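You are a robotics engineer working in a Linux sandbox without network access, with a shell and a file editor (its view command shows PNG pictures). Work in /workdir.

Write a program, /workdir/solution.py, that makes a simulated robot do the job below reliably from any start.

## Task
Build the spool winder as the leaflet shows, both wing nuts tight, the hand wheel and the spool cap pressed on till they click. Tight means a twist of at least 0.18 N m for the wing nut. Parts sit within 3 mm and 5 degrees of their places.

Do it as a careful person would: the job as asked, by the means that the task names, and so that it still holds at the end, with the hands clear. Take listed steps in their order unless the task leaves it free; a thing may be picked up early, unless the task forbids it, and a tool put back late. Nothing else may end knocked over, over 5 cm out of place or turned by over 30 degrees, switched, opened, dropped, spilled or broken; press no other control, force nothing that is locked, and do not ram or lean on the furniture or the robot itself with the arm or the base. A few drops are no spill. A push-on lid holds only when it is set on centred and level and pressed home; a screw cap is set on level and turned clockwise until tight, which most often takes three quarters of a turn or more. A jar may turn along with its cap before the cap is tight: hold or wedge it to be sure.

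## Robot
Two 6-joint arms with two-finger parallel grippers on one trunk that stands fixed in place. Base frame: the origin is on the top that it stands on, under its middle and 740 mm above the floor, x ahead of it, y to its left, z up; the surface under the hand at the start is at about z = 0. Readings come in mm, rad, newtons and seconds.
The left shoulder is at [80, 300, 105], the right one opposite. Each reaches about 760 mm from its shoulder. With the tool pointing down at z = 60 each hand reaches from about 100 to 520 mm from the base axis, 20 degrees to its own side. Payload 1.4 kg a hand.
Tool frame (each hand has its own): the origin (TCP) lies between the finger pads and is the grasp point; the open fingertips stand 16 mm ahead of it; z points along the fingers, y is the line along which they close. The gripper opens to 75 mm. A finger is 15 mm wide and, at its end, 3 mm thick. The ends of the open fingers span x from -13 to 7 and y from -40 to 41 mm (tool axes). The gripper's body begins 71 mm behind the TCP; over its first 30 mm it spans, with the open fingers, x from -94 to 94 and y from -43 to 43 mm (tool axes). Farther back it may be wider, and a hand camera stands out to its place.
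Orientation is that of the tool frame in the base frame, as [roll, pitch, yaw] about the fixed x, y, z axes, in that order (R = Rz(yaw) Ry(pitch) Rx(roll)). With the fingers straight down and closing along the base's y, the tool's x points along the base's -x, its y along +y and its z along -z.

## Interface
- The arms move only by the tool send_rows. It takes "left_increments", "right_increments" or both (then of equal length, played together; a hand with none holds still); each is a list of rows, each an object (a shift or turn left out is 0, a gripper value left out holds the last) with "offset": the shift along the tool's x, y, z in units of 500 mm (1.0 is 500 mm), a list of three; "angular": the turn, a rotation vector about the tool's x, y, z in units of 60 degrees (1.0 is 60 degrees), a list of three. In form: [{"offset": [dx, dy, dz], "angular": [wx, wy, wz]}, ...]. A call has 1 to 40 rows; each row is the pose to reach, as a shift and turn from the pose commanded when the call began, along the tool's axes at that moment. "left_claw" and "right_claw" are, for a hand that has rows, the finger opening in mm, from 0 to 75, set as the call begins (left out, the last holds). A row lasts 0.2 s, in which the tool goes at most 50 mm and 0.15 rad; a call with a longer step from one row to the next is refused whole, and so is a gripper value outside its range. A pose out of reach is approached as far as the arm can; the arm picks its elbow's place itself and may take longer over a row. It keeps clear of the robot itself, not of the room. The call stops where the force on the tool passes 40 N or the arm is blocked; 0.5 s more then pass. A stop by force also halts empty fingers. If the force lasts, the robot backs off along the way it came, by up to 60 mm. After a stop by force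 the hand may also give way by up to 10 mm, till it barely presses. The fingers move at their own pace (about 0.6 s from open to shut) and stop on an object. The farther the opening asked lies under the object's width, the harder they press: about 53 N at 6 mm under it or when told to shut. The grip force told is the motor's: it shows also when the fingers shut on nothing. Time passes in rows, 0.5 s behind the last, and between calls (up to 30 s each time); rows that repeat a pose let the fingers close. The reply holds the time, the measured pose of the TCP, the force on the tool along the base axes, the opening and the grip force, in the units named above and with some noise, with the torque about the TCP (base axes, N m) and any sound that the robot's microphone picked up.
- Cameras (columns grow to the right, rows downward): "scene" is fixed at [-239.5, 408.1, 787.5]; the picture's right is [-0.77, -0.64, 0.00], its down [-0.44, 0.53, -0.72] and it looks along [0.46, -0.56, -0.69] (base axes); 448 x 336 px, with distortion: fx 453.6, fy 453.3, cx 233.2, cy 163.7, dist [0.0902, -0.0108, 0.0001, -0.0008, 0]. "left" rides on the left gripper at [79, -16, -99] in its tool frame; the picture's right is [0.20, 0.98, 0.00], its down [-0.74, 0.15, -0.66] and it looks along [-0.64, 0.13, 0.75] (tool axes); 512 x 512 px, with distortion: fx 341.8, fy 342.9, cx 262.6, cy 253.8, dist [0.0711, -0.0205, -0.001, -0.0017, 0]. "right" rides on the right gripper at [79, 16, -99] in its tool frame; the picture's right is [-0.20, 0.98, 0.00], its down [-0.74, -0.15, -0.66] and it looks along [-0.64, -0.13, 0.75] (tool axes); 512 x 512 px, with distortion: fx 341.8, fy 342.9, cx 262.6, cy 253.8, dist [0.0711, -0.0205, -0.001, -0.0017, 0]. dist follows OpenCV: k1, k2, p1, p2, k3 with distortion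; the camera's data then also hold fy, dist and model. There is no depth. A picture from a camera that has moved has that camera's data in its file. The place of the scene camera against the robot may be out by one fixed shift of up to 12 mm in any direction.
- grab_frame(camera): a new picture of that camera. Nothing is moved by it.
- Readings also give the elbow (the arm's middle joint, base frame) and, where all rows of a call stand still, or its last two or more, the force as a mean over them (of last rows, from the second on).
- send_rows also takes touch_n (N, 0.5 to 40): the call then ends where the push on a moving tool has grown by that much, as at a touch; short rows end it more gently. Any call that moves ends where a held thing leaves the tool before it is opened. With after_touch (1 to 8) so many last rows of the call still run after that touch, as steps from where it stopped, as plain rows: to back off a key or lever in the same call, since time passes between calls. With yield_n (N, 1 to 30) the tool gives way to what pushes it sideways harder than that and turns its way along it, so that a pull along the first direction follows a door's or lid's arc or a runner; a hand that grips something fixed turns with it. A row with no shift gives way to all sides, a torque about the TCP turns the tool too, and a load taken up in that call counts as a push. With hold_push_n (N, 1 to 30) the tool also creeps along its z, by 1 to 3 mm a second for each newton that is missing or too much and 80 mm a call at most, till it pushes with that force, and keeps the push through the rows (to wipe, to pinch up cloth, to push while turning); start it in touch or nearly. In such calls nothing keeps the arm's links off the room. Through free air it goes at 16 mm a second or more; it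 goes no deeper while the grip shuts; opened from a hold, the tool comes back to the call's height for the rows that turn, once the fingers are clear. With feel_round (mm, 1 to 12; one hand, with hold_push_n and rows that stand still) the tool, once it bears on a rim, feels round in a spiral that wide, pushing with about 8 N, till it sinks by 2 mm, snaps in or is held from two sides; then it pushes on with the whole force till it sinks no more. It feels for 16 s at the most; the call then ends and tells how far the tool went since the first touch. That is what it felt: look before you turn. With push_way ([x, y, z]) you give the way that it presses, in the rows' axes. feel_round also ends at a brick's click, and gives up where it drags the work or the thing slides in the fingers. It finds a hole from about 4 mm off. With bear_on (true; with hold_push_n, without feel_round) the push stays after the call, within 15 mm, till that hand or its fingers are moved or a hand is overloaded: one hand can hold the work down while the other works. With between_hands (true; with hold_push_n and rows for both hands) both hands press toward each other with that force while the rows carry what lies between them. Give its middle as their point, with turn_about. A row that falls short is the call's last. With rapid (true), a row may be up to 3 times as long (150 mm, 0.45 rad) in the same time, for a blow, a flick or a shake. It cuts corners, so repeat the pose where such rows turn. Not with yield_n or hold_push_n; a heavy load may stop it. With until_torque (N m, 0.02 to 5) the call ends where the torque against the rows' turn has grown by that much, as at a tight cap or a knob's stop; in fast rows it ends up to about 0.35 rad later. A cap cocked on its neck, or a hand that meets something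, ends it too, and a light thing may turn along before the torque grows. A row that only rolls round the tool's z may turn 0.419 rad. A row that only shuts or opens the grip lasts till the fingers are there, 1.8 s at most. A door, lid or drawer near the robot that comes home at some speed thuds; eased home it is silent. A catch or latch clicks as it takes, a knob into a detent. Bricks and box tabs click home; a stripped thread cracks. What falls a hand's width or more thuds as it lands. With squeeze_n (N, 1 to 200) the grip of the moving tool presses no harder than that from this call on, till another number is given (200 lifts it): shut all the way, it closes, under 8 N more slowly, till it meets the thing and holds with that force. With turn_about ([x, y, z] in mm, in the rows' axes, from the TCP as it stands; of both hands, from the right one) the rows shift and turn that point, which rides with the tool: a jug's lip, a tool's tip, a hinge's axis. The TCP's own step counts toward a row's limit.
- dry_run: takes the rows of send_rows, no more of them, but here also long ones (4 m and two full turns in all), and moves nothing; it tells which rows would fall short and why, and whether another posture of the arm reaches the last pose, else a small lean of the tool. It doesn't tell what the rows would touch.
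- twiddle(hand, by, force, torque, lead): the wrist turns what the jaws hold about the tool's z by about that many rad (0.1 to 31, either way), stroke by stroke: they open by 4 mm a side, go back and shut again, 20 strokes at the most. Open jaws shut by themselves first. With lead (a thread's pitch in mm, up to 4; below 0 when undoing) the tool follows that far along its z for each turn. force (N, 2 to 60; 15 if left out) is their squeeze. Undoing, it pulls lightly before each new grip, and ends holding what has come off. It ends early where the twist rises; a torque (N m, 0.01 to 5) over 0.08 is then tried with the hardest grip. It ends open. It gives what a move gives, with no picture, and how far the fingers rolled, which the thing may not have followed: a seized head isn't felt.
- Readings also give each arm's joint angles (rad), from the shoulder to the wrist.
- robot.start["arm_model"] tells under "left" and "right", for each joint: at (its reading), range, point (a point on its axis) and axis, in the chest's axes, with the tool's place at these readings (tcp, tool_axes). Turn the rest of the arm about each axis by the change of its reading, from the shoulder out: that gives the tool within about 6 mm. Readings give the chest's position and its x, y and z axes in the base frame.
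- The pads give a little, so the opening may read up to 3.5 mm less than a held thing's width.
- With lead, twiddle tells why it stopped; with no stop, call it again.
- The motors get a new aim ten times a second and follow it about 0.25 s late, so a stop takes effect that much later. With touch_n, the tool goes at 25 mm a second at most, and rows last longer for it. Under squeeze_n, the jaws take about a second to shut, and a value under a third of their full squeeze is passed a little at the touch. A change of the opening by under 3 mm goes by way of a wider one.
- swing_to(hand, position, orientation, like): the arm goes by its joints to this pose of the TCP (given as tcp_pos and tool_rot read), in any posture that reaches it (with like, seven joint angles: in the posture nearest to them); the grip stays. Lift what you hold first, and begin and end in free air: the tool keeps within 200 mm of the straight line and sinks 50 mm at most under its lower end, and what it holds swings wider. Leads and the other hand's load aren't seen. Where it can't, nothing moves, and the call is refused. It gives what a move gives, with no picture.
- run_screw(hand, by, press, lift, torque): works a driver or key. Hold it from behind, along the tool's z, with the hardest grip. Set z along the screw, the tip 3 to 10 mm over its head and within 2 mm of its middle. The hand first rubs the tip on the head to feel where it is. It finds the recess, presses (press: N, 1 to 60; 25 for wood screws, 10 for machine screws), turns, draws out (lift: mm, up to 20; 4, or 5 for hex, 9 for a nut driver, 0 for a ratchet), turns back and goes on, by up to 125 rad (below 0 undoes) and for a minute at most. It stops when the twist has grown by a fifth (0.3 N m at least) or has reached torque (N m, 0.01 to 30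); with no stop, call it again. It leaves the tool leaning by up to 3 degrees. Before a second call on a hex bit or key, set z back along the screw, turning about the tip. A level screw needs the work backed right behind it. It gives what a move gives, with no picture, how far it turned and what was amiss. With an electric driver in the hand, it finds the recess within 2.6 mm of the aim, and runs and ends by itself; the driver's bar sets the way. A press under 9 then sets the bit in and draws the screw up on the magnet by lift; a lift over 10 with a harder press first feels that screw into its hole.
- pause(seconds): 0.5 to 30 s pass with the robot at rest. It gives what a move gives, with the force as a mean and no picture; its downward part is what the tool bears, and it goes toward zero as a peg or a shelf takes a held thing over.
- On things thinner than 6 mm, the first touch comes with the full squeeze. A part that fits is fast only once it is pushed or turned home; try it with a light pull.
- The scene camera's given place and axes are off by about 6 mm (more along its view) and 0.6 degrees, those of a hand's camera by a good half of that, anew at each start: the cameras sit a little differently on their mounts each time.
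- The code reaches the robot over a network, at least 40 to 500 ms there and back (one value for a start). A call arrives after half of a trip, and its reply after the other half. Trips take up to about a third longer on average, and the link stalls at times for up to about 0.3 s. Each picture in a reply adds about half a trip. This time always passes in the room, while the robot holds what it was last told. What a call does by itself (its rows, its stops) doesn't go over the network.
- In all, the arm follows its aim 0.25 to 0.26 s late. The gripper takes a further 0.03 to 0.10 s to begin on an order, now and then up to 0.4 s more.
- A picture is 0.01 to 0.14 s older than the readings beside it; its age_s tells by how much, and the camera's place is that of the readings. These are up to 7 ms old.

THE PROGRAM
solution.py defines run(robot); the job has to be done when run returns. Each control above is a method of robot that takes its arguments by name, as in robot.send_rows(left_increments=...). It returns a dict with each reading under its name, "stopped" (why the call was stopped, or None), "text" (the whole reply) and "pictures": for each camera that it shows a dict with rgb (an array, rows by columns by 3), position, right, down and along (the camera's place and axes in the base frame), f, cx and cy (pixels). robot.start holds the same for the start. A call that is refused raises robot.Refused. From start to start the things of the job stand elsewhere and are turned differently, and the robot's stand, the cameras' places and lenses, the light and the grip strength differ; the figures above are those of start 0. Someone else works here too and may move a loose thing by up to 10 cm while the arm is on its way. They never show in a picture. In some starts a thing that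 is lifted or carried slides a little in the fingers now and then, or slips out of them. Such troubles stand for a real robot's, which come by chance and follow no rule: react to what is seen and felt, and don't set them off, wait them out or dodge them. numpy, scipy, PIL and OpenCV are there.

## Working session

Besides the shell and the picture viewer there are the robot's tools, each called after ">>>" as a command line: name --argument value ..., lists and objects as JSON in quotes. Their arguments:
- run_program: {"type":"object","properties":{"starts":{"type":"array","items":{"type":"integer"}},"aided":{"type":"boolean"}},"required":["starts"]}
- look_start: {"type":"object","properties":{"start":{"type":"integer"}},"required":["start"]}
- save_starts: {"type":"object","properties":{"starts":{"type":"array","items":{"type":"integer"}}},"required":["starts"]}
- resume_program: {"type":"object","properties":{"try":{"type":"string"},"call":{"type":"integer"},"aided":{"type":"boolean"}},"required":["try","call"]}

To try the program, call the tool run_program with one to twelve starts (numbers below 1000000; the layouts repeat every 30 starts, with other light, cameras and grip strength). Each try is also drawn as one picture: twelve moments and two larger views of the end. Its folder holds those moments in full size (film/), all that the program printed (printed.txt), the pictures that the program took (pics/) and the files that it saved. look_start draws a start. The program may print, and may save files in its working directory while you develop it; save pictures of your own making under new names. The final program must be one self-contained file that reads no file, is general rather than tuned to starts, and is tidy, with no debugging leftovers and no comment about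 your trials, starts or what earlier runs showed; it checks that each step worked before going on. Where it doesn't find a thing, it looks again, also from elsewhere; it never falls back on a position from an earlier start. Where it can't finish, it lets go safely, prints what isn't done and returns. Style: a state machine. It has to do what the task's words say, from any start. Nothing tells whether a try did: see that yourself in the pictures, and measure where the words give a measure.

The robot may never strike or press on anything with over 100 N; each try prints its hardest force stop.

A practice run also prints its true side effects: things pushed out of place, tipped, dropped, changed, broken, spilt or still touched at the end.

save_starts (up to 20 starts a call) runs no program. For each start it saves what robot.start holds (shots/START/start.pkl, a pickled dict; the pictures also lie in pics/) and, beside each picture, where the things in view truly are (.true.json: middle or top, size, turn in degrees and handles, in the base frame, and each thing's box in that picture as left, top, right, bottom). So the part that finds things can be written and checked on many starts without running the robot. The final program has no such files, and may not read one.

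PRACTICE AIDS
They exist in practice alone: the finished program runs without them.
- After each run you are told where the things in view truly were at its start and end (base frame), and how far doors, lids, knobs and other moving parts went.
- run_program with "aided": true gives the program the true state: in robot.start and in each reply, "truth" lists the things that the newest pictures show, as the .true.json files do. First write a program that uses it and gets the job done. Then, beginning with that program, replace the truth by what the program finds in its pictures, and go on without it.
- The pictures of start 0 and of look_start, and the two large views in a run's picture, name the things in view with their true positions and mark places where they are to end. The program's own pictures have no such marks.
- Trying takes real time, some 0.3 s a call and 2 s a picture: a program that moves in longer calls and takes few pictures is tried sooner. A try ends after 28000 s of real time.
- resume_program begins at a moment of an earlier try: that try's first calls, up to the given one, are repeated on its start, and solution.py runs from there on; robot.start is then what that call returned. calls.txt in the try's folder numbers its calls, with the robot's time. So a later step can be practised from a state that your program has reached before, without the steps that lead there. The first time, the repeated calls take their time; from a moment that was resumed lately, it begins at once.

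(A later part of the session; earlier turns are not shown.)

```bash
cd /workdir && cat src/h_job.py
```

```text
# ---------------------------------------------------------------- the job

# Radius, bearing, height, tilt and yaw of the poses from which each arm looks over the bench.
SURVEY = [(390, -45, 175, 15, 0), (390, -15, 175, 15, 0), (390, 15, 175, 15, 0), (390, 45, 175, 15, 0),
          (230, 30, 240, 22, 0), (290, -60, 155, 0, 0), (290, -20, 155, 0, -10), (280, 0, 160, -12, -85),
          (290, 20, 155, 0, 10), (280, 35, 160, -12, 85), (290, 60, 155, 0, 20), (165, 70, 155, 0, 0),
          (180, 35, 145, 0, -105), (165, 25, 155, 0, 0), (165, -25, 155, 0, 0), (180, -35, 145, 0, 105),
          (165, -70, 155, 0, 0), (190, -112, 155, 0, 0)]
PARKED = (200, -70, 150)
GAP = 4.0               # height over the mouth at which a part is lined up
SEATED = 1.3            # a part is felt to be home when it is less than this above its seat
SEEN_SEATED = 2.2       # the same for what a picture shows
PROUD = 12.0            # up to this height above its seat a part can be let go and taken anew
PITCH = 1.0
THREAD = 6.05           # how far a wing nut runs down its stud
SNUG, TIGHT = 0.12, 0.33    # N m beyond the twist of a nut that runs freely
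NUT_LIFT = 1.5          # the fingers take a nut anew this much higher, so that they do not rub on the bridge
MISSES = 4              # tries at the seat after which a part is put down and taken anew
PATIENCE = 260          # effort allowed for one step: 1 for each state and 10 for each setback


class Builder:
    """The state machine. Each state is a method that returns the next one."""

    def __init__(self, robot):
        self.arms, self.troubles = [Arm(robot, hand) for hand in SIDE], (Setback, robot.Refused)
        self.todo = list(LEAFLET)
        self.room = self.base = self.part = self.hold = self.grasp = None
        self.arm, self.holding = self.arms[-1], False
        self.origin = self.spot = None      # where the held part was taken, and where on the bench it is to go
        self.lost = None                    # a thing that has to be looked for
        self.pending = None                 # how to go on with a part that is to stay on its seat
        self.turn = self.level = self.stroke_end = self.stroke_length = 0.0
        self.unseen = 0                     # how often the part was sought on its seat since it was last held
        self.handled = self.felt_on_seat = False
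        self.effort = self.misses = 0
        self.failed, self.doubted, self.free_twists = [], [], []

    def advance(self, state):
        self.effort += 1
        if self.effort > PATIENCE:
            return self.give_up()
        try:
            return state()
        except self.troubles as trouble:
            print(f"{state.__name__}: {trouble}")
            trace('SETBACK', state.__name__, trouble); self.setbacks = getattr(self, 'setbacks', 0) + 1  # DEV
            self.effort += 10
            return self.recover

    # ------------------------------------------------------------ helpers

    @property
    def step(self):
        return self.todo[0]

    def ways_to_seat(self):
        return [[self.base.frame @ frame for frame in self.step.way(turn)] for turn in self.step.turns]

    def over_seat(self, level, turn=None):
        """The tool pose that holds the part over its seat, with its underside at a level."""
        return self.base.frame @ self.step.frame(self.turn if turn is None else turn, level) @ self.grasp

    def on_base(self):
        """The frame of the held part on the base."""
        return inverse(self.base.frame) @ self.arm.tool @ inverse(self.grasp)

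    def height(self):
        return self.on_base()[2, 3]

    def has_part(self):
        return -5.5 < self.arm.opening - self.hold.width < 2

    def take_hold(self):
        self.arm.set_fingers(0)
        if not self.has_part():
            raise Setback(f"the fingers missed the {self.part.kind.name}")
        self.holding, self.unseen, self.felt_on_seat = True, 0, self.pending is not None

    def check_grip(self):
        self.part.frame = self.arm.tool @ inverse(self.grasp)
        if not self.has_part():
            raise Setback(f"the {self.part.kind.name} slipped out of the fingers")

    def let_go(self):
        arm = self.arm
        arm.set_fingers(max(self.hold.loose, arm.opening + 4))
        self.holding = False
        arm.lift(35, 8)

    def load(self):
        """Points of what the hand holds, in the tool frame."""
        return apply(inverse(self.grasp), self.part.kind.skin) if self.holding else np.zeros((0, 3))

    def rise(self):
        arm = self.arm
        for tool in islice(self.room.lofts(arm, arm.tool, arm.opening, self.load()), 0, None, 4):
            with suppress(NoWay):
                arm.play(arm.line(tool, 25))
                break
        if arm.adrift:
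            arm.swing(arm.q)

    def travel(self, target, opening=None):
        """Goes up, across and down; a target that cannot be got to is noted for the planner."""
        arm = self.arm
        if opening or arm.adrift:
            self.rise()
        if opening:
            arm.set_fingers(opening)
        try:
            arm.play(self.room.route(arm, target, arm.opening, self.load()) + arm.shake(arm.joints(target), rows=5))
        except NoWay:
            self.failed.append(target)
            raise

    def park(self):
        self.travel(around(self.arm.hand, *PARKED))

    def change_to(self, arm):
        if arm is not self.arm:
            self.park()
            self.arm = arm

    def see_on_bench(self, view, body):
        """Notes where exactly a picture from close by shows a loose thing."""
        others = self.room.others(body)
        if any(body in self.room.carried_by(other) for other in others):
            frame, share = body.frame, float(shade(body.frame, [view]) >= FILLED)
        else:
            frame, share = pinpoint(view, body, others)
        trace('seen', body.kind.name, frame[:3, 3] - body.place, 'turn %.1f' % (norm(rotvec(frame @ inverse(body.frame))) / DEG), round(share, 2)); keep(view, 'approach', Body(body.kind, frame))  # DEV
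        if share < (0.42 if body.kind is NUT else 0.48):
            self.lost = body
            self.doubted.append(replace(body))
            raise Setback(f"the {body.kind.name} is not where it was")
        self.room.put(body, frame)

    def see_base(self, view, *in_front):
        """Follows the base, which slides easily, in a picture taken over the seat."""
        seat = apply(self.base.frame, (self.step.x, self.step.y, 0))
        old = self.base.frame  # DEV
        frame, share = track(view, self.base, seat, [*in_front, *self.room.others(self.base)])
        trace('   base', apply(frame, (self.step.x, self.step.y, 0)) - seat, 'yaw %.2f' % (wrap(yaw_of(frame) - yaw_of(old)) / DEG), 'z %.2f' % frame[2, 3], round(share, 2))  # DEV
        if share < 0.45:
            keep(view, 'baselost', self.base)  # DEV
            self.lost = self.base
            raise Setback("the base is not where it was")
        self.base.frame = frame

    def see_on_seat(self, view, level, reach):
        """The level at which a picture shows the part on the axis of its seat, and the share of its edges."""
        part = Body(self.step.kind, self.base.frame @ self.step.frame(self.turn, level))
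        frame, share = fit(view, part, (0.1, 0.1, 2, 0, 0, 0.05 * (part.kind.period > 0)), [self.base],
                           search=np.arange(-2, reach + 0.1, 0.25)[:, None] * UP)
        trace('   on seat', apply(inverse(self.base.frame @ self.step.frame(0)), frame[:3, 3]), round(share, 2)); keep(view, 'seat', Body(part.kind, frame), self.base)  # DEV
        return (inverse(self.base.frame) @ frame)[2, 3], share

    def find_on_seat(self, level, reach):
        """The same for a part that has been let go, in a new picture."""
        view = self.arm.look()
        self.part.frame = self.base.frame @ self.step.frame(self.turn, level)
        self.see_base(view, self.part)
        level, share = self.see_on_seat(view, level, reach)
        self.unseen += 1
        if share < 0.33:
            raise Setback(f"the {self.part.kind.name} is not on its seat")
        return level, share

    def see_in_hand(self, view, level=None):
        """Measures the grasp anew; a part that rests on something is known to be at that level."""
        part, resting = self.part, level is not None
        part.frame = view.tool @ inverse(centred(self.grasp, inverse(self.grasp)[:3, 3]))
        old, axes = part.frame, rz(yaw_of(view.tool @ pose(rz(np.pi / 2))) - np.pi / 2)  # DEV
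        if resting:
            part.frame = shift(z=level - (inverse(self.base.frame) @ part.frame)[2, 3]) @ part.frame
        frame, share = fit_held(view, part, resting, 0.3 - 0.08 * resting * min(self.misses, 3))
        trace('   in hand', (frame[:3, 3] - old[:3, 3]) @ axes, rotvec(frame @ inverse(old)) @ axes / DEG, round(share, 2)); keep(view, 'hand', Body(part.kind, frame))  # DEV
        if share > 0.35:
            part.frame, self.grasp = frame, inverse(frame) @ view.tool

    def on_stud(self, level):
        """Whether the held nut, which rests at about this level, is seen to be centred on its stud."""
        view = self.arm.look()
        self.check_grip()
        self.see_base(view, self.part)
        self.see_in_hand(view, level)
        trace('thread', self.on_base()[:3, 3] - self.step.frame(0)[:3, 3])  # DEV
        return norm(self.on_base()[:2, 3] - (self.step.x, self.step.y)) < 1.3 + 0.1 * self.misses

    def landing(self):
        """By how much the part would miss the mouth if only the shoulder sank, the gap, and its rates by joint."""
        arm, step = self.arm, self.step
        bottom = (arm.tool @ inverse(self.grasp))[:3, 3]
        rates = jacobian(arm.hand, arm.q + arm.model.errors[:6])
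        rates = rates[:3] + np.cross(rates[3:].T, bottom - arm.tool[:3, 3]).T
        miss = bottom - apply(self.base.frame, (step.x, step.y, step.mouth - 0.5))
        return miss - rates[:, 1] * miss[2] / rates[2, 1], miss[2] - 0.5, rates

    def sink(self):
        """Jiggles the part down, a few mm at a time, till it is home or stays put."""
        arm, before = self.arm, np.inf
        while self.step.z + SEATED < self.height() < before - 1.5:
            before = self.height()
            path = arm.line(self.over_seat(max(before - 6, self.step.z - 3)), 2, lead=0.5)
            arm.play([q + 0.4 * SHAKE * (-1) ** i for i, q in enumerate(path)] + path[-1:])
            trace('   sunk', self.on_base()[:3, 3] - self.step.frame(0)[:3, 3], arm.reply[arm.hand + '_force'])  # DEV

    def stroke(self, start, end, lift=0.0):
        """Joint angles that take the hand round the stud."""
        turns = np.linspace(start, end, int(abs(end - start) / 0.125) + 2)
        return self.arm.follow([self.over_seat(self.level + lift, turn) for turn in turns])

    def screw_to(self, turn, force):
        """Turns the held nut while bearing down on it, and reckons how far down that takes it."""
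        self.arm.play([self.arm.bearing_down(q, force) for q in self.stroke(self.turn, turn)])
        self.level, self.turn = max(self.level - PITCH * (self.turn - turn) / (2 * np.pi), self.step.z), turn

    def shift_grasp(self, strokes):
        """Moves the grasp back round the nut; after an odd quarter turn it is on the tips of the wings."""
        angle = strokes * self.stroke_length
        self.grasp, self.stroke_end = pose(rz(angle)) @ self.grasp, self.stroke_end - angle
        self.hold = HOLDS[NUT] if abs(self.grasp[1, 1]) > 0.5 else WING_TIPS

    def ease_off(self, force):
        self.arm.play([self.arm.bearing_down(self.arm.q, share * force) for share in (0.7, 0.4, 0.15)]
                      + self.arm.shake(self.arm.q, 0.5, 3))

    # ------------------------------------------------------------ finding and choosing

    def survey(self):
        """Looks over the whole bench, calibrates the arms and takes stock."""
        views = []
        for arm in self.arms:
            for spot in SURVEY:
                arm.swing(backward(arm.hand, around(arm.hand, *spot)))
                views.append(arm.look())
            arm.swing(backward(arm.hand, around(arm.hand, *PARKED)))
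        models, miss = calibrate(views)
        trace('calibrated', round(miss, 2)); keep_survey(views, models)  # DEV
        if miss > 1.0:
            raise Setback("the pictures of the bench do not agree")
        for arm in self.arms:
            arm.model = models[arm.hand]
        bodies = take_stock(views, [BASE, HOLDER], ROBOT_PARTS, close_to((300, -150, 0)))
        if len(bodies) < 2:
            raise Setback("the base or the axles are not in sight")
        self.base, holder = sorted(bodies, key=lambda body: body.kind is HOLDER)
        bodies += take_stock(views, [step.kind for step in LEAFLET if step.kind is not AXLE],
                             ROBOT_PARTS + bodies, close_to(self.base.place))
        self.room = Room(views, bodies + axles_in(holder, views))
        return self.choose

    def search(self):
        """Looks for a thing round the place where it was, and then all over the bench."""
        lost, room, views = self.lost, self.room, [self.arm.look()]
        near = area_round(lost, 130)
        lookouts = [(arm, backward(arm.hand, around(arm.hand, *spot))) for arm, spot in product(self.arms, SURVEY)
                    if not self.holding or (arm is self.arm and spot[0] > 200)]
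        nearest = best_lookouts([arm.model.camera(q) for arm, q in lookouts], ground_grid(near)[::8, ::8])
        for chosen, area in ((nearest, near), (sorted(set(range(len(lookouts))) - set(nearest)), BENCH_AREA)):
            for arm, q in (lookouts[i] for i in chosen):
                with suppress(NoWay):
                    self.change_to(arm)
                    self.travel(arm.model.tool(q), None if self.holding else FULLY_OPEN)
                    views.append(arm.look())
                    keep(views[-1], 'search')  # DEV
            for found in room.find(lost, views, area, self.doubted[-3:-1], self.handled, 0.12 * (area is near)):
                trace('found', lost.kind.name, found.place, 'lean', found.lean, 'moved', found.place - lost.place)  # DEV
                room.put(lost, found.frame)
                room.account_for(lost)
                self.lost = None
                return self.recover
        self.doubted = []
        self.effort += PATIENCE / 4
        raise Setback(f"the {lost.kind.name} is nowhere to be seen")

    def choose(self):
        """Picks the part, arm and grasp for the next step."""
        if not self.todo:
            return self.finish
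        step = self.step
        if not step.turns:
            return self.read_square
        parts = [body for body in self.room.bodies if body.kind is step.kind]
        fallen = [body for body in parts if body.lean]
        planners = [Planner(self.room, self.arms, body, self.failed) for body in fallen or parts]
        if not planners:
            self.lost = Body(step.kind, self.base.frame)
< truncated lines 292-344 >
... None, True
        arm.go(target, 12)
        off = arm.tool[:3, 3] - target[:3, 3]
        if off[2] > 3.5 or norm(off) > 7:
            raise Setback("the fingers came down on something")
        self.take_hold()
        trace('closed', arm.opening, 'off', off)  # DEV
        self.grasp = centred(self.grasp, apply(inverse(arm.tool), part.place))
        self.origin, self.lost, arm.clicked = part.frame, None, False
        self.room.bodies.remove(part)
        arm.lift(16, 5)
        return self.carry

    def carry(self):
        self.check_grip()
        self.travel(self.over_seat(self.step.mouth + HOVER) if self.spot is None
                    else shift(z=HOVER) @ self.spot @ self.grasp)
        self.check_grip()
        return self.align if self.spot is None else self.set_down

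    def set_down(self):
        """Puts the part on the bench, from where it can be taken with a better grasp."""
        arm = self.arm
        self.see_in_hand(arm.look())
        arm.go(shift(z=-0.7) @ self.spot @ self.grasp, 5)
        trace('set down', (arm.tool @ inverse(self.grasp))[:3, 3] - self.spot[:3, 3], arm.reply[arm.hand + '_force'])  # DEV
        self.room.put(self.part, self.spot)
        self.lost, self.misses = self.part if self.spot[2, 2] < 0.999 else None, 0
        self.let_go()
        return self.search if self.lost else self.choose

    # ------------------------------------------------------------ fitting

    def align(self):
        """Brings the part just over the mouth of its seat, with both in the picture."""
        arm, part = self.arm, self.part
        view = arm.look()
        self.see_in_hand(view)
        self.see_base(view, part)
        # After repeated misses the aim wanders round the place that the pictures give.
        aside = rz(2.4 * self.misses) @ (0.6 * np.sqrt(max(self.misses - 1, 0)), 0, 0)
        _, _, rates = self.landing()
        arm.go(shift(*aside + rates[:, 1] * GAP / rates[2, 1]) @ self.over_seat(self.step.mouth), 6)
        lag = np.zeros(6)
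        for attempt in range(6):
            self.check_grip()
            self.see_base(arm.look(), part)
            miss, gap, rates = self.landing()
            trace('   miss', miss, 'gap', round(gap, 2))  # DEV
            if norm(miss - aside) < 0.5 + 0.08 * attempt:
                break
            lag += arm.aim - arm.q
            q = np.where(WRIST, arm.q + lag / (attempt + 1.7), arm.aim)
            q[3:5] -= np.linalg.solve(rates[:2, 3:5], (miss - aside)[:2])
            arm.play(arm.shake(q, WRIST))
        return self.land

    def land(self):
        """Lowers the part into the mouth by the shoulder alone, so that the other joints stay stuck."""
        arm = self.arm
        _, gap, rates = self.landing()
        landed = arm.aim.copy()
        landed[1] = arm.q[1] + FRICTION_LAG[1] - (gap + 4) / rates[2, 1]
        arm.play(np.linspace(arm.aim, landed, 8)[2:])
        trace('landed', round(self.height() - self.step.mouth, 2), arm.reply[arm.hand + '_force'])  # DEV
        self.check_grip()
        return self.start_thread if self.step.kind is NUT else self.work_down

    def work_down(self):
        """Works the part down to its seat; where it hangs, it is lifted and turned a little."""
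        arm, step = self.arm, self.step
        for nudge in (1, -2, 1.5, 0):
            self.sink()
            if arm.clicked and step.clicks or self.height() < (step.mouth - 3 if step.clicks else step.z + SEATED):
                return self.press
            if not nudge or (self.height() > step.mouth - 2 and step.kind is not WHEEL):
                break
            level = self.height() + 3
            self.turn += nudge * step.nudge
            trace('   nudge', nudge)  # DEV
            arm.play(arm.line(shift(z=3) @ arm.tool))
            arm.go(self.over_seat(level))
        view = arm.look()
        self.check_grip()
        self.see_base(view, self.part)
        self.misses += 1
        if self.height() > step.mouth - 2:
            self.see_in_hand(view, step.mouth)
        elif self.see_on_seat(view, step.z, PROUD)[0] < step.z + SEATED:
            return self.press
        elif self.misses % 2 == 0 and self.height() < min(step.mouth - 4, step.z + PROUD - 1):
            return self.press
        raise Setback(f"the {step.kind.name} does not go down")

    def press(self):
        """Pushes the part home: lightly, or harder and harder till it clicks."""
        arm, step = self.arm, self.step
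        self.pending = self.revisit
        for force in (8, 12, 16, 20, 24) if step.clicks else (4,):
            arm.play(arm.shake(arm.bearing_down(arm.joints(self.over_seat(self.height())), force), 0.7, 5))
            trace('   pressed', force, self.on_base()[:3, 3] - step.frame(0)[:3, 3], arm.reply[arm.hand + '_force'], arm.clicked)  # DEV
            if arm.clicked:
                break
        self.ease_off(force)
        return self.release

    def release(self):
        self.turn = yaw_of(self.on_base())
        self.let_go()
        return self.verify

    def revisit(self):
        self.travel(self.over_seat(self.step.z + 35 + 12 * self.unseen), self.hold.wide)
        return self.verify

    def verify(self):
        """Ticks the step off if the part is clearly seen on its seat; else takes hold of it again."""
        step = self.step
        self.level, share = self.find_on_seat(step.z, PROUD)
        proud = self.level > step.z + (1.0 if step.clicks and not self.arm.clicked else SEEN_SEATED)
        trace('VERIFY', step.kind.name, round(self.level - step.z, 2))  # DEV
        if proud or (share < 0.55 and not self.felt_on_seat):
            if step.kind is NUT:
                return self.straddle
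            self.arm.set_fingers(self.hold.loose)
            self.arm.go(self.over_seat(self.level), 10)
            self.take_hold()
            self.pending = None
            return self.work_down
        if step.clicks:
            print(f"The {step.kind.name} " + ("has clicked." if self.arm.clicked else "is home; no click was heard."))
        self.base.kind = joined(self.base.kind, step.kind, step.frame(self.turn))
        self.base.frame = upright(*self.base.place[:2], 0, yaw_of(self.base.frame))
        self.todo.pop(0)
        self.effort, self.misses, self.failed, self.doubted, self.pending, self.handled = 0, 0, [], [], None, False
        self.setbacks = 0  # DEV
        return self.choose

    # ------------------------------------------------------------ wing nuts

    def start_thread(self):
        """Gives the nut its first stroke, and lets go if it is seen to sit on its stud both before and after."""
        arm, step, first = self.arm, self.step, self.turn + BACK_TURN
        arm.play(arm.shake(arm.bearing_down(arm.q, 3), 0.7))
        if self.on_stud(step.mouth - 0.4):
            self.level, self.pending = step.z + THREAD, self.straddle
            self.screw_to(first - FIRST_STROKE, 3.5)
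            self.ease_off(3)
            if self.on_stud(step.mouth - 0.75):
                self.turn = yaw_of(self.on_base())
                self.let_go()
                return self.straddle
            self.screw_to(first, 0)
        self.pending, self.misses = None, self.misses + 1
        raise Setback("the wing nut is beside its stud")

    def straddle(self):
        """Brings the open fingers down round the nut, in a posture that suits the strokes."""
        arms = sorted(self.arms, key=lambda arm: arm is not self.arm)
        move = Planner(self.room, arms, self.part, self.failed).winding(self.base.frame @ self.step.frame(0))
        if not move.arm:
            raise Setback("there is no room to turn the wing nut")
        self.change_to(move.arm)
        self.failed.append(move.way[0] @ move.grasp)
        start, self.stroke_end = (yaw_of(inverse(self.base.frame) @ move.way[i]) for i in (0, -1))
        self.grasp, self.stroke_length, self.free_twists = move.grasp, (start - self.stroke_end) % (2 * np.pi), [0.05]
        self.shift_grasp(np.ceil((self.stroke_end + 0.06 - self.turn) / self.stroke_length))
        trace('straddle', move.arm.hand, round(move.cost, 1), 'tilt', round(np.degrees(np.arcsin(-self.grasp[2, 0]))), round(self.turn / DEG), round(self.stroke_end / DEG), 'length', round(self.stroke_length / DEG))  # DEV
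        self.travel(self.over_seat(self.level + 25), PAST_WINGS)
        self.see_base(self.arm.look(), self.part)
        self.arm.go(self.over_seat(self.level + NUT_LIFT), 10)
        return self.regrip

    def regrip(self):
        """Looks whether the nut is as far down as reckoned, and takes hold of it again."""
        seen, _ = self.find_on_seat(self.level, 2)
        trace('regrip seen %.2f reckoned %.2f' % (seen - self.step.z, self.level - self.step.z), self.on_base()[:3, 3] - (self.step.x, self.step.y, self.level))  # DEV
        self.level = max(np.clip(self.level, seen - 2, seen + 1.2), self.step.z)
        if norm(self.on_base()[:3, 3] - (self.step.x, self.step.y, self.level + 1)) > 1.8:
            self.arm.go(self.over_seat(self.level + NUT_LIFT))
        self.take_hold()
        return self.wind

    def wind(self):
        """Turns the nut briskly, to the end of the stroke or till it is half a turn from its seat."""
        free = 2 * np.pi * ((self.level - self.step.z) / PITCH - 0.5)
        if free > 0.3:
            self.screw_to(max(self.turn - free, self.stroke_end), 2.5)
            self.free_twists.append(self.arm.twist)
            trace('   wound', self.on_base()[:3, 3] - self.step.frame(0)[:3, 3], self.arm.twist)  # DEV
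        return self.tighten if self.turn > self.stroke_end else self.reach_back

    def tighten(self):
        """Turns on by small steps till the nut holds back, bearing down the harder the more the base turns along."""
        arm, base, stud = self.arm, replace(self.base), apply(self.base.frame, (self.step.x, self.step.y, 0))
        force, twists, slip, tight = HOLD_DOWN, [0.0], 0.0, False
        arm.play([arm.bearing_down(arm.q, share * force) for share in (0.25, 0.5, 0.75, 1)])
        while self.turn > self.stroke_end and not tight:
            self.screw_to(max(self.turn - (4 if twists[-1] > SNUG else 9) * DEG, self.stroke_end), force)
            twists.append(arm.twist - np.median(self.free_twists))
            if twists[-1] > SNUG:
                frame, share = track(arm.look(), base, stud, self.room.others(self.base))
                base.frame = frame if share > 0.45 else base.frame
                slip = wrap(yaw_of(self.base.frame) - yaw_of(base.frame))
                force = max(force, HOLD_DOWN + 10 * ramp(slip, 2 * DEG, 7 * DEG))
                trace('      slip %.1f twist %.2f share %.2f z %.1f' % (slip / DEG, twists[-1], share, self.height() - self.step.z))  # DEV
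            tight = np.mean(twists[-2:]) > TIGHT - 0.08 * ramp(slip, 8 * DEG, 16 * DEG)
        trace('   tighten to %.0f' % (self.turn / DEG), 'level %.2f' % (self.level - self.step.z), np.array(twists[1:]))  # DEV
        self.ease_off(force)
        if slip > 2 * DEG:
            self.base.frame, self.turn, self.stroke_end = base.frame, self.turn + slip, self.stroke_end + slip
        if not tight:
            return self.reach_back
        print(f"The wing nut holds against {np.mean(twists[-2:]):.2f} N m.")
        self.pending = self.revisit
        return self.release

    def reach_back(self):
        """Opens past the wings and goes back for the next stroke."""
        arm = self.arm
        arm.set_fingers(PAST_WINGS)
        self.holding, back = False, self.stroke(self.turn, self.turn + self.stroke_length, lift=3)
        self.shift_grasp(1)
        arm.play(back + arm.shake(arm.joints(self.over_seat(self.level + NUT_LIFT)), rows=6))
        return self.regrip

    # ------------------------------------------------------------ setbacks and the end

    def recover(self):
        """Gets the hand into the open after a setback and decides where to go on."""
        if self.room is None:
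            return self.survey
        arm = self.arm
        if self.holding and self.pending:
            self.holding, self.turn = False, yaw_of(self.on_base())
        if self.holding and not self.has_part():
            self.note_fall()
        if arm.tool[2, 3] < TRAVEL_LEVEL:
            with suppress(NoWay):
                arm.play([arm.q])
            if self.part and not self.holding:
                self.let_go()
            arm.lift(45, 4)
        self.rise()
        if self.pending and self.unseen >= 3:
            self.pending, self.lost = None, self.part
            self.room.put(self.part, self.part.frame)
        if self.lost:
            return self.search
        return self.pending or (self.try_again if self.holding else self.choose)

    def note_fall(self):
        """Guesses where a part that slipped has got to: on to its seat, back into the holder, or on the bench."""
        part, way = self.part, (self.arm.tool - self.origin)[:3, 3] * (1, 1, 0)
        self.holding = False
        if norm(self.on_base()[:2, 3] - (self.step.x, self.step.y)) < 6:
            self.pending = self.revisit
            return
        self.room.put(part, self.origin)
        if part.kind is not AXLE or norm(way) > 25:
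            part.frame, self.lost = shift(*0.8 * way) @ self.origin, part

    def try_again(self):
        """Takes the held part to its seat once more, unless that keeps failing."""
        planner = Planner(self.room, self.arms, self.part, self.failed)
        move = planner.carrying(self.arm, self.hold, self.grasp, self.ways_to_seat())
        if self.spot is not None or move.cost > 80 or self.misses >= MISSES:
            return self.put_aside
        self.turn = yaw_of(inverse(self.base.frame) @ move.way[0])
        return self.carry

    def put_aside(self):
        """Chooses a place on the bench for the held part, so that its step can begin afresh."""
        planner = Planner(self.room, self.arms, self.part, self.failed)
        ways = sum(planner.spots(0, self.arm.tool[:3, 3])[:20], [])
        move = planner.carrying(self.arm, self.hold, self.grasp, ways)
        if move.arm:
            self.spot, self.todo[0] = move.way[-1], LEAFLET[-len(self.todo)]
        return self.carry

    def give_up(self):
        """Puts down what the hand still holds, and ends."""
        with suppress(*self.troubles):
            self.recover()
            if self.holding:
                self.spot = self.origin
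                self.put_aside()
                if self.carry() == self.set_down:
                    self.set_down()
        return self.finish()

    def finish(self):
        if self.room:
            with suppress(*self.troubles):
                self.park()
        print("Not done: " + ", ".join(step.kind.name for step in self.todo) if self.todo else "The winder is built.")


def run(robot):
    builder = Builder(robot)
    state = builder.survey
    while state:
        state = builder.advance(state)
```

```bash
cd /workdir && sed -n 286,350p src/h_job.py; cat src/g_plan.py
```

```text
            return self.read_square
        parts = [body for body in self.room.bodies if body.kind is step.kind]
        fallen = [body for body in parts if body.lean]
        planners = [Planner(self.room, self.arms, body, self.failed) for body in fallen or parts]
        if not planners:
            self.lost = Body(step.kind, self.base.frame)
            return self.search
        ways, self.spot = self.ways_to_seat(), None
        move = cheapest(planner.direct(planner.part.frame, planner.hold, ways) for planner in planners
                        if not planner.part.lean or step.kind in (AXLE, POST))
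        detour = cheapest(planner.detour(ways) for planner in planners if move.cost > DETOUR + 1)
        if detour.cost < move.cost:
            move, self.spot = detour, detour.way[-1]
        if not move.arm:
            self.lost = planners[0].part
            self.doubted.append(replace(self.lost))
            raise Setback(f"there is no way to take the {step.kind.name} to its seat")
        self.change_to(move.arm)
        self.part, self.hold, self.grasp = move.part, move.hold, move.grasp
        self.part.frame, self.turn = move.start, yaw_of(inverse(self.base.frame) @ move.way[0])
        trace('==', step.kind.name, move.arm.hand, self.part.place, 'lean', self.part.lean, 'cost', round(move.cost, 1), 'tilt', *(round(np.degrees(np.arcsin(-(f @ self.grasp)[2, 0]))) for f in (self.part.frame, move.way[0])), 'turn', round(self.turn / DEG), '' if self.spot is None else f'FERRY {self.spot[:2, 3]}')  # DEV
        return self.approach

    def read_square(self):
        """Looks how the square end of the crank is turned, since the hand wheel has to match it."""
        step = self.step
        move = Planner(self.room, self.arms, Body(CAP, self.base.frame @ step.frame(0))).viewing()
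        if not move.arm:
            raise Setback("there is no way to look at the crank")
        self.change_to(move.arm)
        self.travel(move.way[0] @ move.grasp, FULLY_OPEN)
        view = self.arm.look()
        self.see_base(view)
        turn = square_turn(view, self.base.frame @ step.frame(0, step.mouth))
        trace('square', round(turn / DEG, 1)); keep(view, 'square', Body(CRANK, self.base.frame @ step.frame(turn, PLATE)))  # DEV
        self.todo[0] = replace(step, turns=tuple(turn + np.arange(4) * np.pi / 2))
        return self.choose

    # ------------------------------------------------------------ fetching

    def approach(self):
        """Goes over the part and looks where exactly it is."""
        part, room, before = self.part, self.room, self.part.frame
        above = shift(*self.hold.above(part.kind, before @ self.grasp)) @ before @ self.grasp
        self.travel(above, self.hold.wide)
        self.failed.append(above)
        view = self.arm.look()
        for body in [other for other in room.bodies if part in room.carried_by(other)] + [part]:
            self.see_on_bench(view, body)
        change = inverse(before) @ part.frame
        if norm(change[:3, 3]) < (7 if part.lean else 4) and norm(rotvec(change)) < 15 * DEG:
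            return self.pick
        self.failed.pop()
        return self.choose

    def pick(self):
        """Takes the part, which the fingers centre; if a further try at that fails, it is looked for anew."""
        arm, part, target = self.arm, self.part, self.part.frame @ self.grasp
        self.lost, self.handled = part if self.handled else None, True
        arm.go(target, 12)
        off = arm.tool[:3, 3] - target[:3, 3]
        if off[2] > 3.5 or norm(off) > 7:
            raise Setback("the fingers came down on something")
        self.take_hold()
        trace('closed', arm.opening, 'off', off)  # DEV
# ---------------------------------------------------------------- the leaflet, and how to hold each part

TILTS = tuple(np.array([10, 0, 18, 26, -10, 33, -17, 40, -24, 46, -30, -36]) * DEG)
STEEP = 20 * DEG        # beyond this tilt the camera cannot tell well enough how a part sits in the fingers
DETOUR = 6.0            # cost of putting a part down on the way to its seat


@dataclass(frozen=True)
class Hold:
    """Where the fingers take a part: its width there, and the height down to which they reach.

    To get the part out of a corner, the hand may lean sideways by `cant` degrees and keep `aside` by some mm.
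    """
    width: float
    low: float
    cant: float = 0.0
    turns: tuple = ANY_TURN
    aside: float = 0.0

    def tool(self, turn, tilt, cant=0.0):
        """The tool in the frame of the part; a leaning finger grips near its lower corner."""
        x, y = 3 * np.clip(tilt / (20 * DEG), -1, 1), self.aside * np.sign(cant)
        low = max(self.low, 1.5 + abs(cant) * (self.wide / 2 + abs(y)))
        return pose(grip(turn, tilt, cant), (low + (5.5 - abs(x)) * np.sin(abs(tilt))) * UP) @ shift(-x, -y, -16)

    def above(self, kind, tool):
        """The shift from the grasp to where the hand first looks; a hand that leans back or aside comes in aslant."""
        way = UP - tool[2, 1] * tool[:3, 1] if tool[2, 0] < 0.2 else tool[:3, 2]
        return max(42, kind.height - self.low + 10) * way / way[2]

    @property
    def wide(self):
        return min(self.width + 14, FULLY_OPEN)

    @property
    def loose(self):
        return self.width + 9


@dataclass(frozen=True)
class LyingHold(Hold):
    """Takes a part that lies as in the frame `rest`, at the level `low` along its axis."""
    rest: np.ndarray = None

    def tool(self, turn, tilt, cant=0.0):
        tip = pose(grip(turn, tilt, cant), apply(self.rest, self.low * UP)) @ shift(-self.aside, 0, 4)
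        tip[2, 3] = max(tip[2, 3], 0.5 + 5.5 * np.sin(abs(tilt)) + abs(cant) * self.wide / 2)
        return inverse(self.rest) @ tip @ shift(z=-16)


def squared(grasp):
    """A grasp turned so that the pads lie flat on the sides or the ends of the part."""
    hinge = np.cross(UP, grasp[:3, 1])
    angle = wrap(np.arctan2(grasp[2, 1], norm(hinge)), np.pi / 2)
    return pose(rot(angle * unit(hinge)) @ grasp[:3, :3], grasp[:3, 3])


def centred(grasp, place):
    """The grasp once the fingers have shut on a part that was at this place in the tool frame."""
    return inverse(pose(squared(grasp)[:3, :3].T, place * (1, 0, 1)))


HOLDS = {AXLE: Hold(8, 15), CRANK: Hold(14, 12.5, 9), SMALL_IDLER: Hold(31, 2, 7), LARGE_IDLER: Hold(43, 2, 6),
         SPINDLE: Hold(14, 19, 7), PILLAR: Hold(16, 3, 14), BRIDGE: Hold(26, 1.8, 6, (0, np.pi), 4.5),
         NUT: Hold(14, 2, 7, (0, np.pi)), COLLAR: Hold(36, 1.8, 4), WHEEL: Hold(56, 7, 8),
         SPOOL: Hold(58, 16, 8), CAP: Hold(26, 3, 13), POST: Hold(16, 22, 9), ROLLER: Hold(22, 1.8, 14)}


def holds_for(part):
    """The usual hold, and for a part that may have rolled against something also one by its ends."""
    if not part.lean:
        return [HOLDS[part.kind]]
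    fall, rest, length = FALLS[part.kind], lying(part.kind, part.lean), part.kind.height
    by_ends = LyingHold(length, length / 2, 0, (-np.pi / 2, np.pi / 2), max(8 - fall.width / 2, 0), rest)
    return [LyingHold(fall.width, fall.level, 12, (0, np.pi), 0, rest)] + [by_ends] * (part.kind in REVERSIBLE)


@dataclass(frozen=True)
class Step:
    """One part and its seat on the base. Its underside first meets something at the level `mouth`."""
    kind: Kind
    x: float
    y: float
    z: float
    mouth: float
    turns: tuple = ANY_TURN
    clicks: bool = False

    @property
    def nudge(self):
        """The turn that may free the part where it hangs."""
        return 0.8 * np.pi / self.kind.teeth if self.kind.teeth else (0.6 if self.kind is BRIDGE else 10) * DEG

    def frame(self, turn, level=None):
        return upright(self.x, self.y, self.z if level is None else level, turn)

    def way(self, turn):
        """Frames on the base through which the part gets to its seat."""
        if self.kind is NUT:
            return [self.frame(turn, self.mouth + HOVER)] + [self.frame(turn + BACK_TURN - by, self.mouth - 2)
                                                             for by in np.linspace(0, FIRST_STROKE, 10)]
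        return [self.frame(turn, level) for level in np.linspace(self.mouth + HOVER, self.z, 3)]


AXLE_TOP, STUD_TOP, BRIDGE_TOP, SHAFT_TOP = 38.0, 44.8, 37.9, 72.8
HOVER = 15.0
FIRST_STROKE = 135 * DEG
BACK_TURN = 25 * DEG    # of the first stroke, kept in hand to get a nut off its stud again
PAST_WINGS = 42.0       # opening with which the fingers pass the wings of a nut
HOLD_DOWN = 13.0        # force on a nut that keeps the base from turning with it
WING_TIPS = Hold(30, 2)
GEARS = CRANK, SMALL_IDLER, LARGE_IDLER, SPINDLE
LEAFLET = (*(Step(AXLE, x, ROW, 4, PLATE) for x in AXLE_X),
           *(Step(gear, x, ROW, PLATE, AXLE_TOP) for gear, x in zip(GEARS, AXLE_X)),
           *(Step(PILLAR, x, ROW, PLATE, STUD_TOP) for x in STUD_X),
           Step(BRIDGE, 0, ROW, 30, SHAFT_TOP, turns=(0,)),
           *(Step(NUT, x, ROW, BRIDGE_TOP, STUD_TOP) for x in STUD_X),
           Step(COLLAR, AXLE_X[3], ROW, BRIDGE_TOP, SHAFT_TOP),
           Step(WHEEL, AXLE_X[0], ROW, 40, 50, turns=(), clicks=True),
           Step(SPOOL, AXLE_X[3], ROW, 45.7, SHAFT_TOP),
           Step(CAP, AXLE_X[3], ROW, SHAFT_TOP, 80.7, clicks=True),
           Step(POST, 0, POST_Y, 4.2, PLATE),
           Step(ROLLER, 0, POST_Y, 51.2, 68.2))


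@dataclass
class Move:
    """Takes a part from the frame `start` through the frames of a `way`; `grasp` is the tool in the part's frame."""
    cost: float = np.inf
    arm: Arm = None
    part: Body = None
    hold: Hold = None
    grasp: np.ndarray = None
    way: list = None
    start: np.ndarray = None


def cheapest(moves):
    return min([Move(), *moves], key=lambda move: move.cost)


def lowered_to(frame):
    return [shift(z=height) @ frame for height in (30, 15, 0)]


class Planner:
    """Chooses arm, grasp and turn for a part; `failed` are tool poses that did not work before."""

    def __init__(self, room, arms, part, failed=()):
        self.room, self.arms, self.part, self.failed = room, arms, part, failed
        self.hold, self.known = holds_for(part)[0], {}

    def awkwardness(self, arm, way, grasp, opening, force=0):
        tools = [frame @ grasp for frame in way]
        key = arm.hand, opening, len(way), (tools[-1].round(3) + 0.0).tobytes()
            self.known[key] = self.posture_cost(arm, tools, opening, force)

    def posture_cost(self, arm, tools, opening, force):
        """Cost of the postures along a way; infinite if one is out of reach or touches something."""
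        if any(arm.margin(tool) < 0.08 for tool in tools[::-1]):
            return np.inf
        joints = [arm.joints(tool) for tool in tools]
        own = min(arm.own_clearance(arm.bearing_down(q, push), opening) for q, push in product(joints, {0, force}))
        clearance = self.room.hand_clearance(tools, opening, self.part) if own > -10 else 0
        if clearance < 0.5:
            return np.inf
        return ((joints[0][5] + joints[-1][5]) ** 2 / 8 + 4 * ramp(min(map(arm.margin, tools)), 0.35, 0.08)
                + 5 * ramp(clearance, 6, 0) / clearance + 100 * ramp(own, 18, -10) ** 3
                + 30 * sum(ramp(np.linalg.norm((tools[0] - bad)[:3, :3]), 0.6, 0) for bad in self.failed
                           if norm((tools[0] - bad)[:3, 3]) < 20))

    def carrying(self, arm, hold, grasp, ways):
        """The best of some ways for a part that is held with this grasp."""
        return cheapest(Move(self.awkwardness(arm, way, grasp, hold.loose), arm, self.part, hold, grasp, way)
                        for way in ways)

    def direct(self, frame, hold, ways, to_seat=True):
        """The best move that takes the part from a frame along one of the ways."""
        best, starts = Move(), Body(self.part.kind, frame).guises()
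        cants = (0,) if to_seat or not hold.cant else np.array([0, 1, -1]) * hold.cant * DEG
        for cant, tilt, arm, turn in product(cants, TILTS, self.arms, hold.turns):
            grasp, cost = hold.tool(turn, tilt, cant), ((tilt - TILTS[0]) / (22 * DEG)) ** 2 + 4 * (cant != 0)
            if to_seat:
                cost = 2.5 * cost + 12 * (abs(grasp[2, 0]) > np.sin(STEEP))
            if cost < best.cost:
                taking = cheapest(self.taking(arm, hold, grasp, start) for start in starts)
                cost += 0.5 * taking.cost
            if cost < best.cost:
                move = self.carrying(arm, hold, squared(grasp), ways)
                best = cheapest([best, replace(move, cost=move.cost + cost, grasp=grasp, start=taking.start)])
        return best

    def taking(self, arm, hold, grasp, start):
        above = hold.above(self.part.kind, start @ grasp)
        way = [shift(*share * above) @ start for share in (1, 0.6, 0.3, 0)]
        return Move(self.awkwardness(arm, way, grasp, hold.wide), start=start)

    def spots(self, lean, goal):
        """For each free place, the ways down to it; places between the part and its goal come first."""
        spots = sorted(self.room.free_spots(self.part, lean),
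                       key=lambda frames: norm(norm(frames[0][:3, 3] - np.array([goal, self.part.place]))))
        return [[lowered_to(frame) for frame in frames] for frames in spots]

    def by_way_of_bench(self, ways):
        """The first of two moves, for a part that cannot go any of the ways in one."""
        options = []
        for spot in self.spots(self.part.lean, ways[0][-1][:3, 3]):
            for ends in [spot] if self.hold.turns == ANY_TURN else [[way] for way in spot[::3]]:
                firsts = (self.direct(self.part.frame, hold, ends, to_seat=False) for hold in holds_for(self.part))
                first = next((move for move in firsts if move.arm), Move())
                second = self.direct(first.way[-1], self.hold, ways) if first.arm else first
                if second.arm:
                    options.append(replace(first, cost=first.cost + DETOUR + second.cost))
            if len(options) >= 6:
                break
        return cheapest(options)

    def detour(self, ways):
        """A move to another place on the bench that helps the part on: one that rights it, or else shifts it."""
        if self.part.lean:
            ways = sum(self.spots(FALLS[self.part.kind].rests[self.part.lean], ways[0][-1][:3, 3])[:10], [])
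            move = self.direct(self.part.frame, self.hold, ways, to_seat=False)
            if move.arm:
                return move
        return self.by_way_of_bench(ways)

    def viewing(self):
        """The best posture from which to look at the part."""
        above = [[shift(z=50) @ self.part.frame]]
        return cheapest(self.carrying(arm, self.hold, self.hold.tool(turn, TILTS[0]), above)
                        for arm, turn in product(self.arms, ANY_TURN))

    def winding(self, seat):
        """The best half turn, or else quarter turn, in which to wind a nut down to its seat, again and again."""
        best = Move()
        for quarters, tilt, arm, turn in product((2, 1), sorted(TILTS, key=abs), self.arms, ANY_TURN):
            cost = (tilt / (10 * DEG)) ** 2 + (arm is not self.arms[0]) + 10 * (quarters == 1)
            if cost < best.cost:
                grasp = self.hold.tool(0, tilt)
                way = [seat @ pose(rz(turn - i * np.pi / 14)) for i in range(7 * quarters + 1)]
                cost += self.awkwardness(arm, way, grasp, PAST_WINGS, HOLD_DOWN)
                best = cheapest([best, Move(cost, arm, self.part, self.hold, grasp, way)])
        return best
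```

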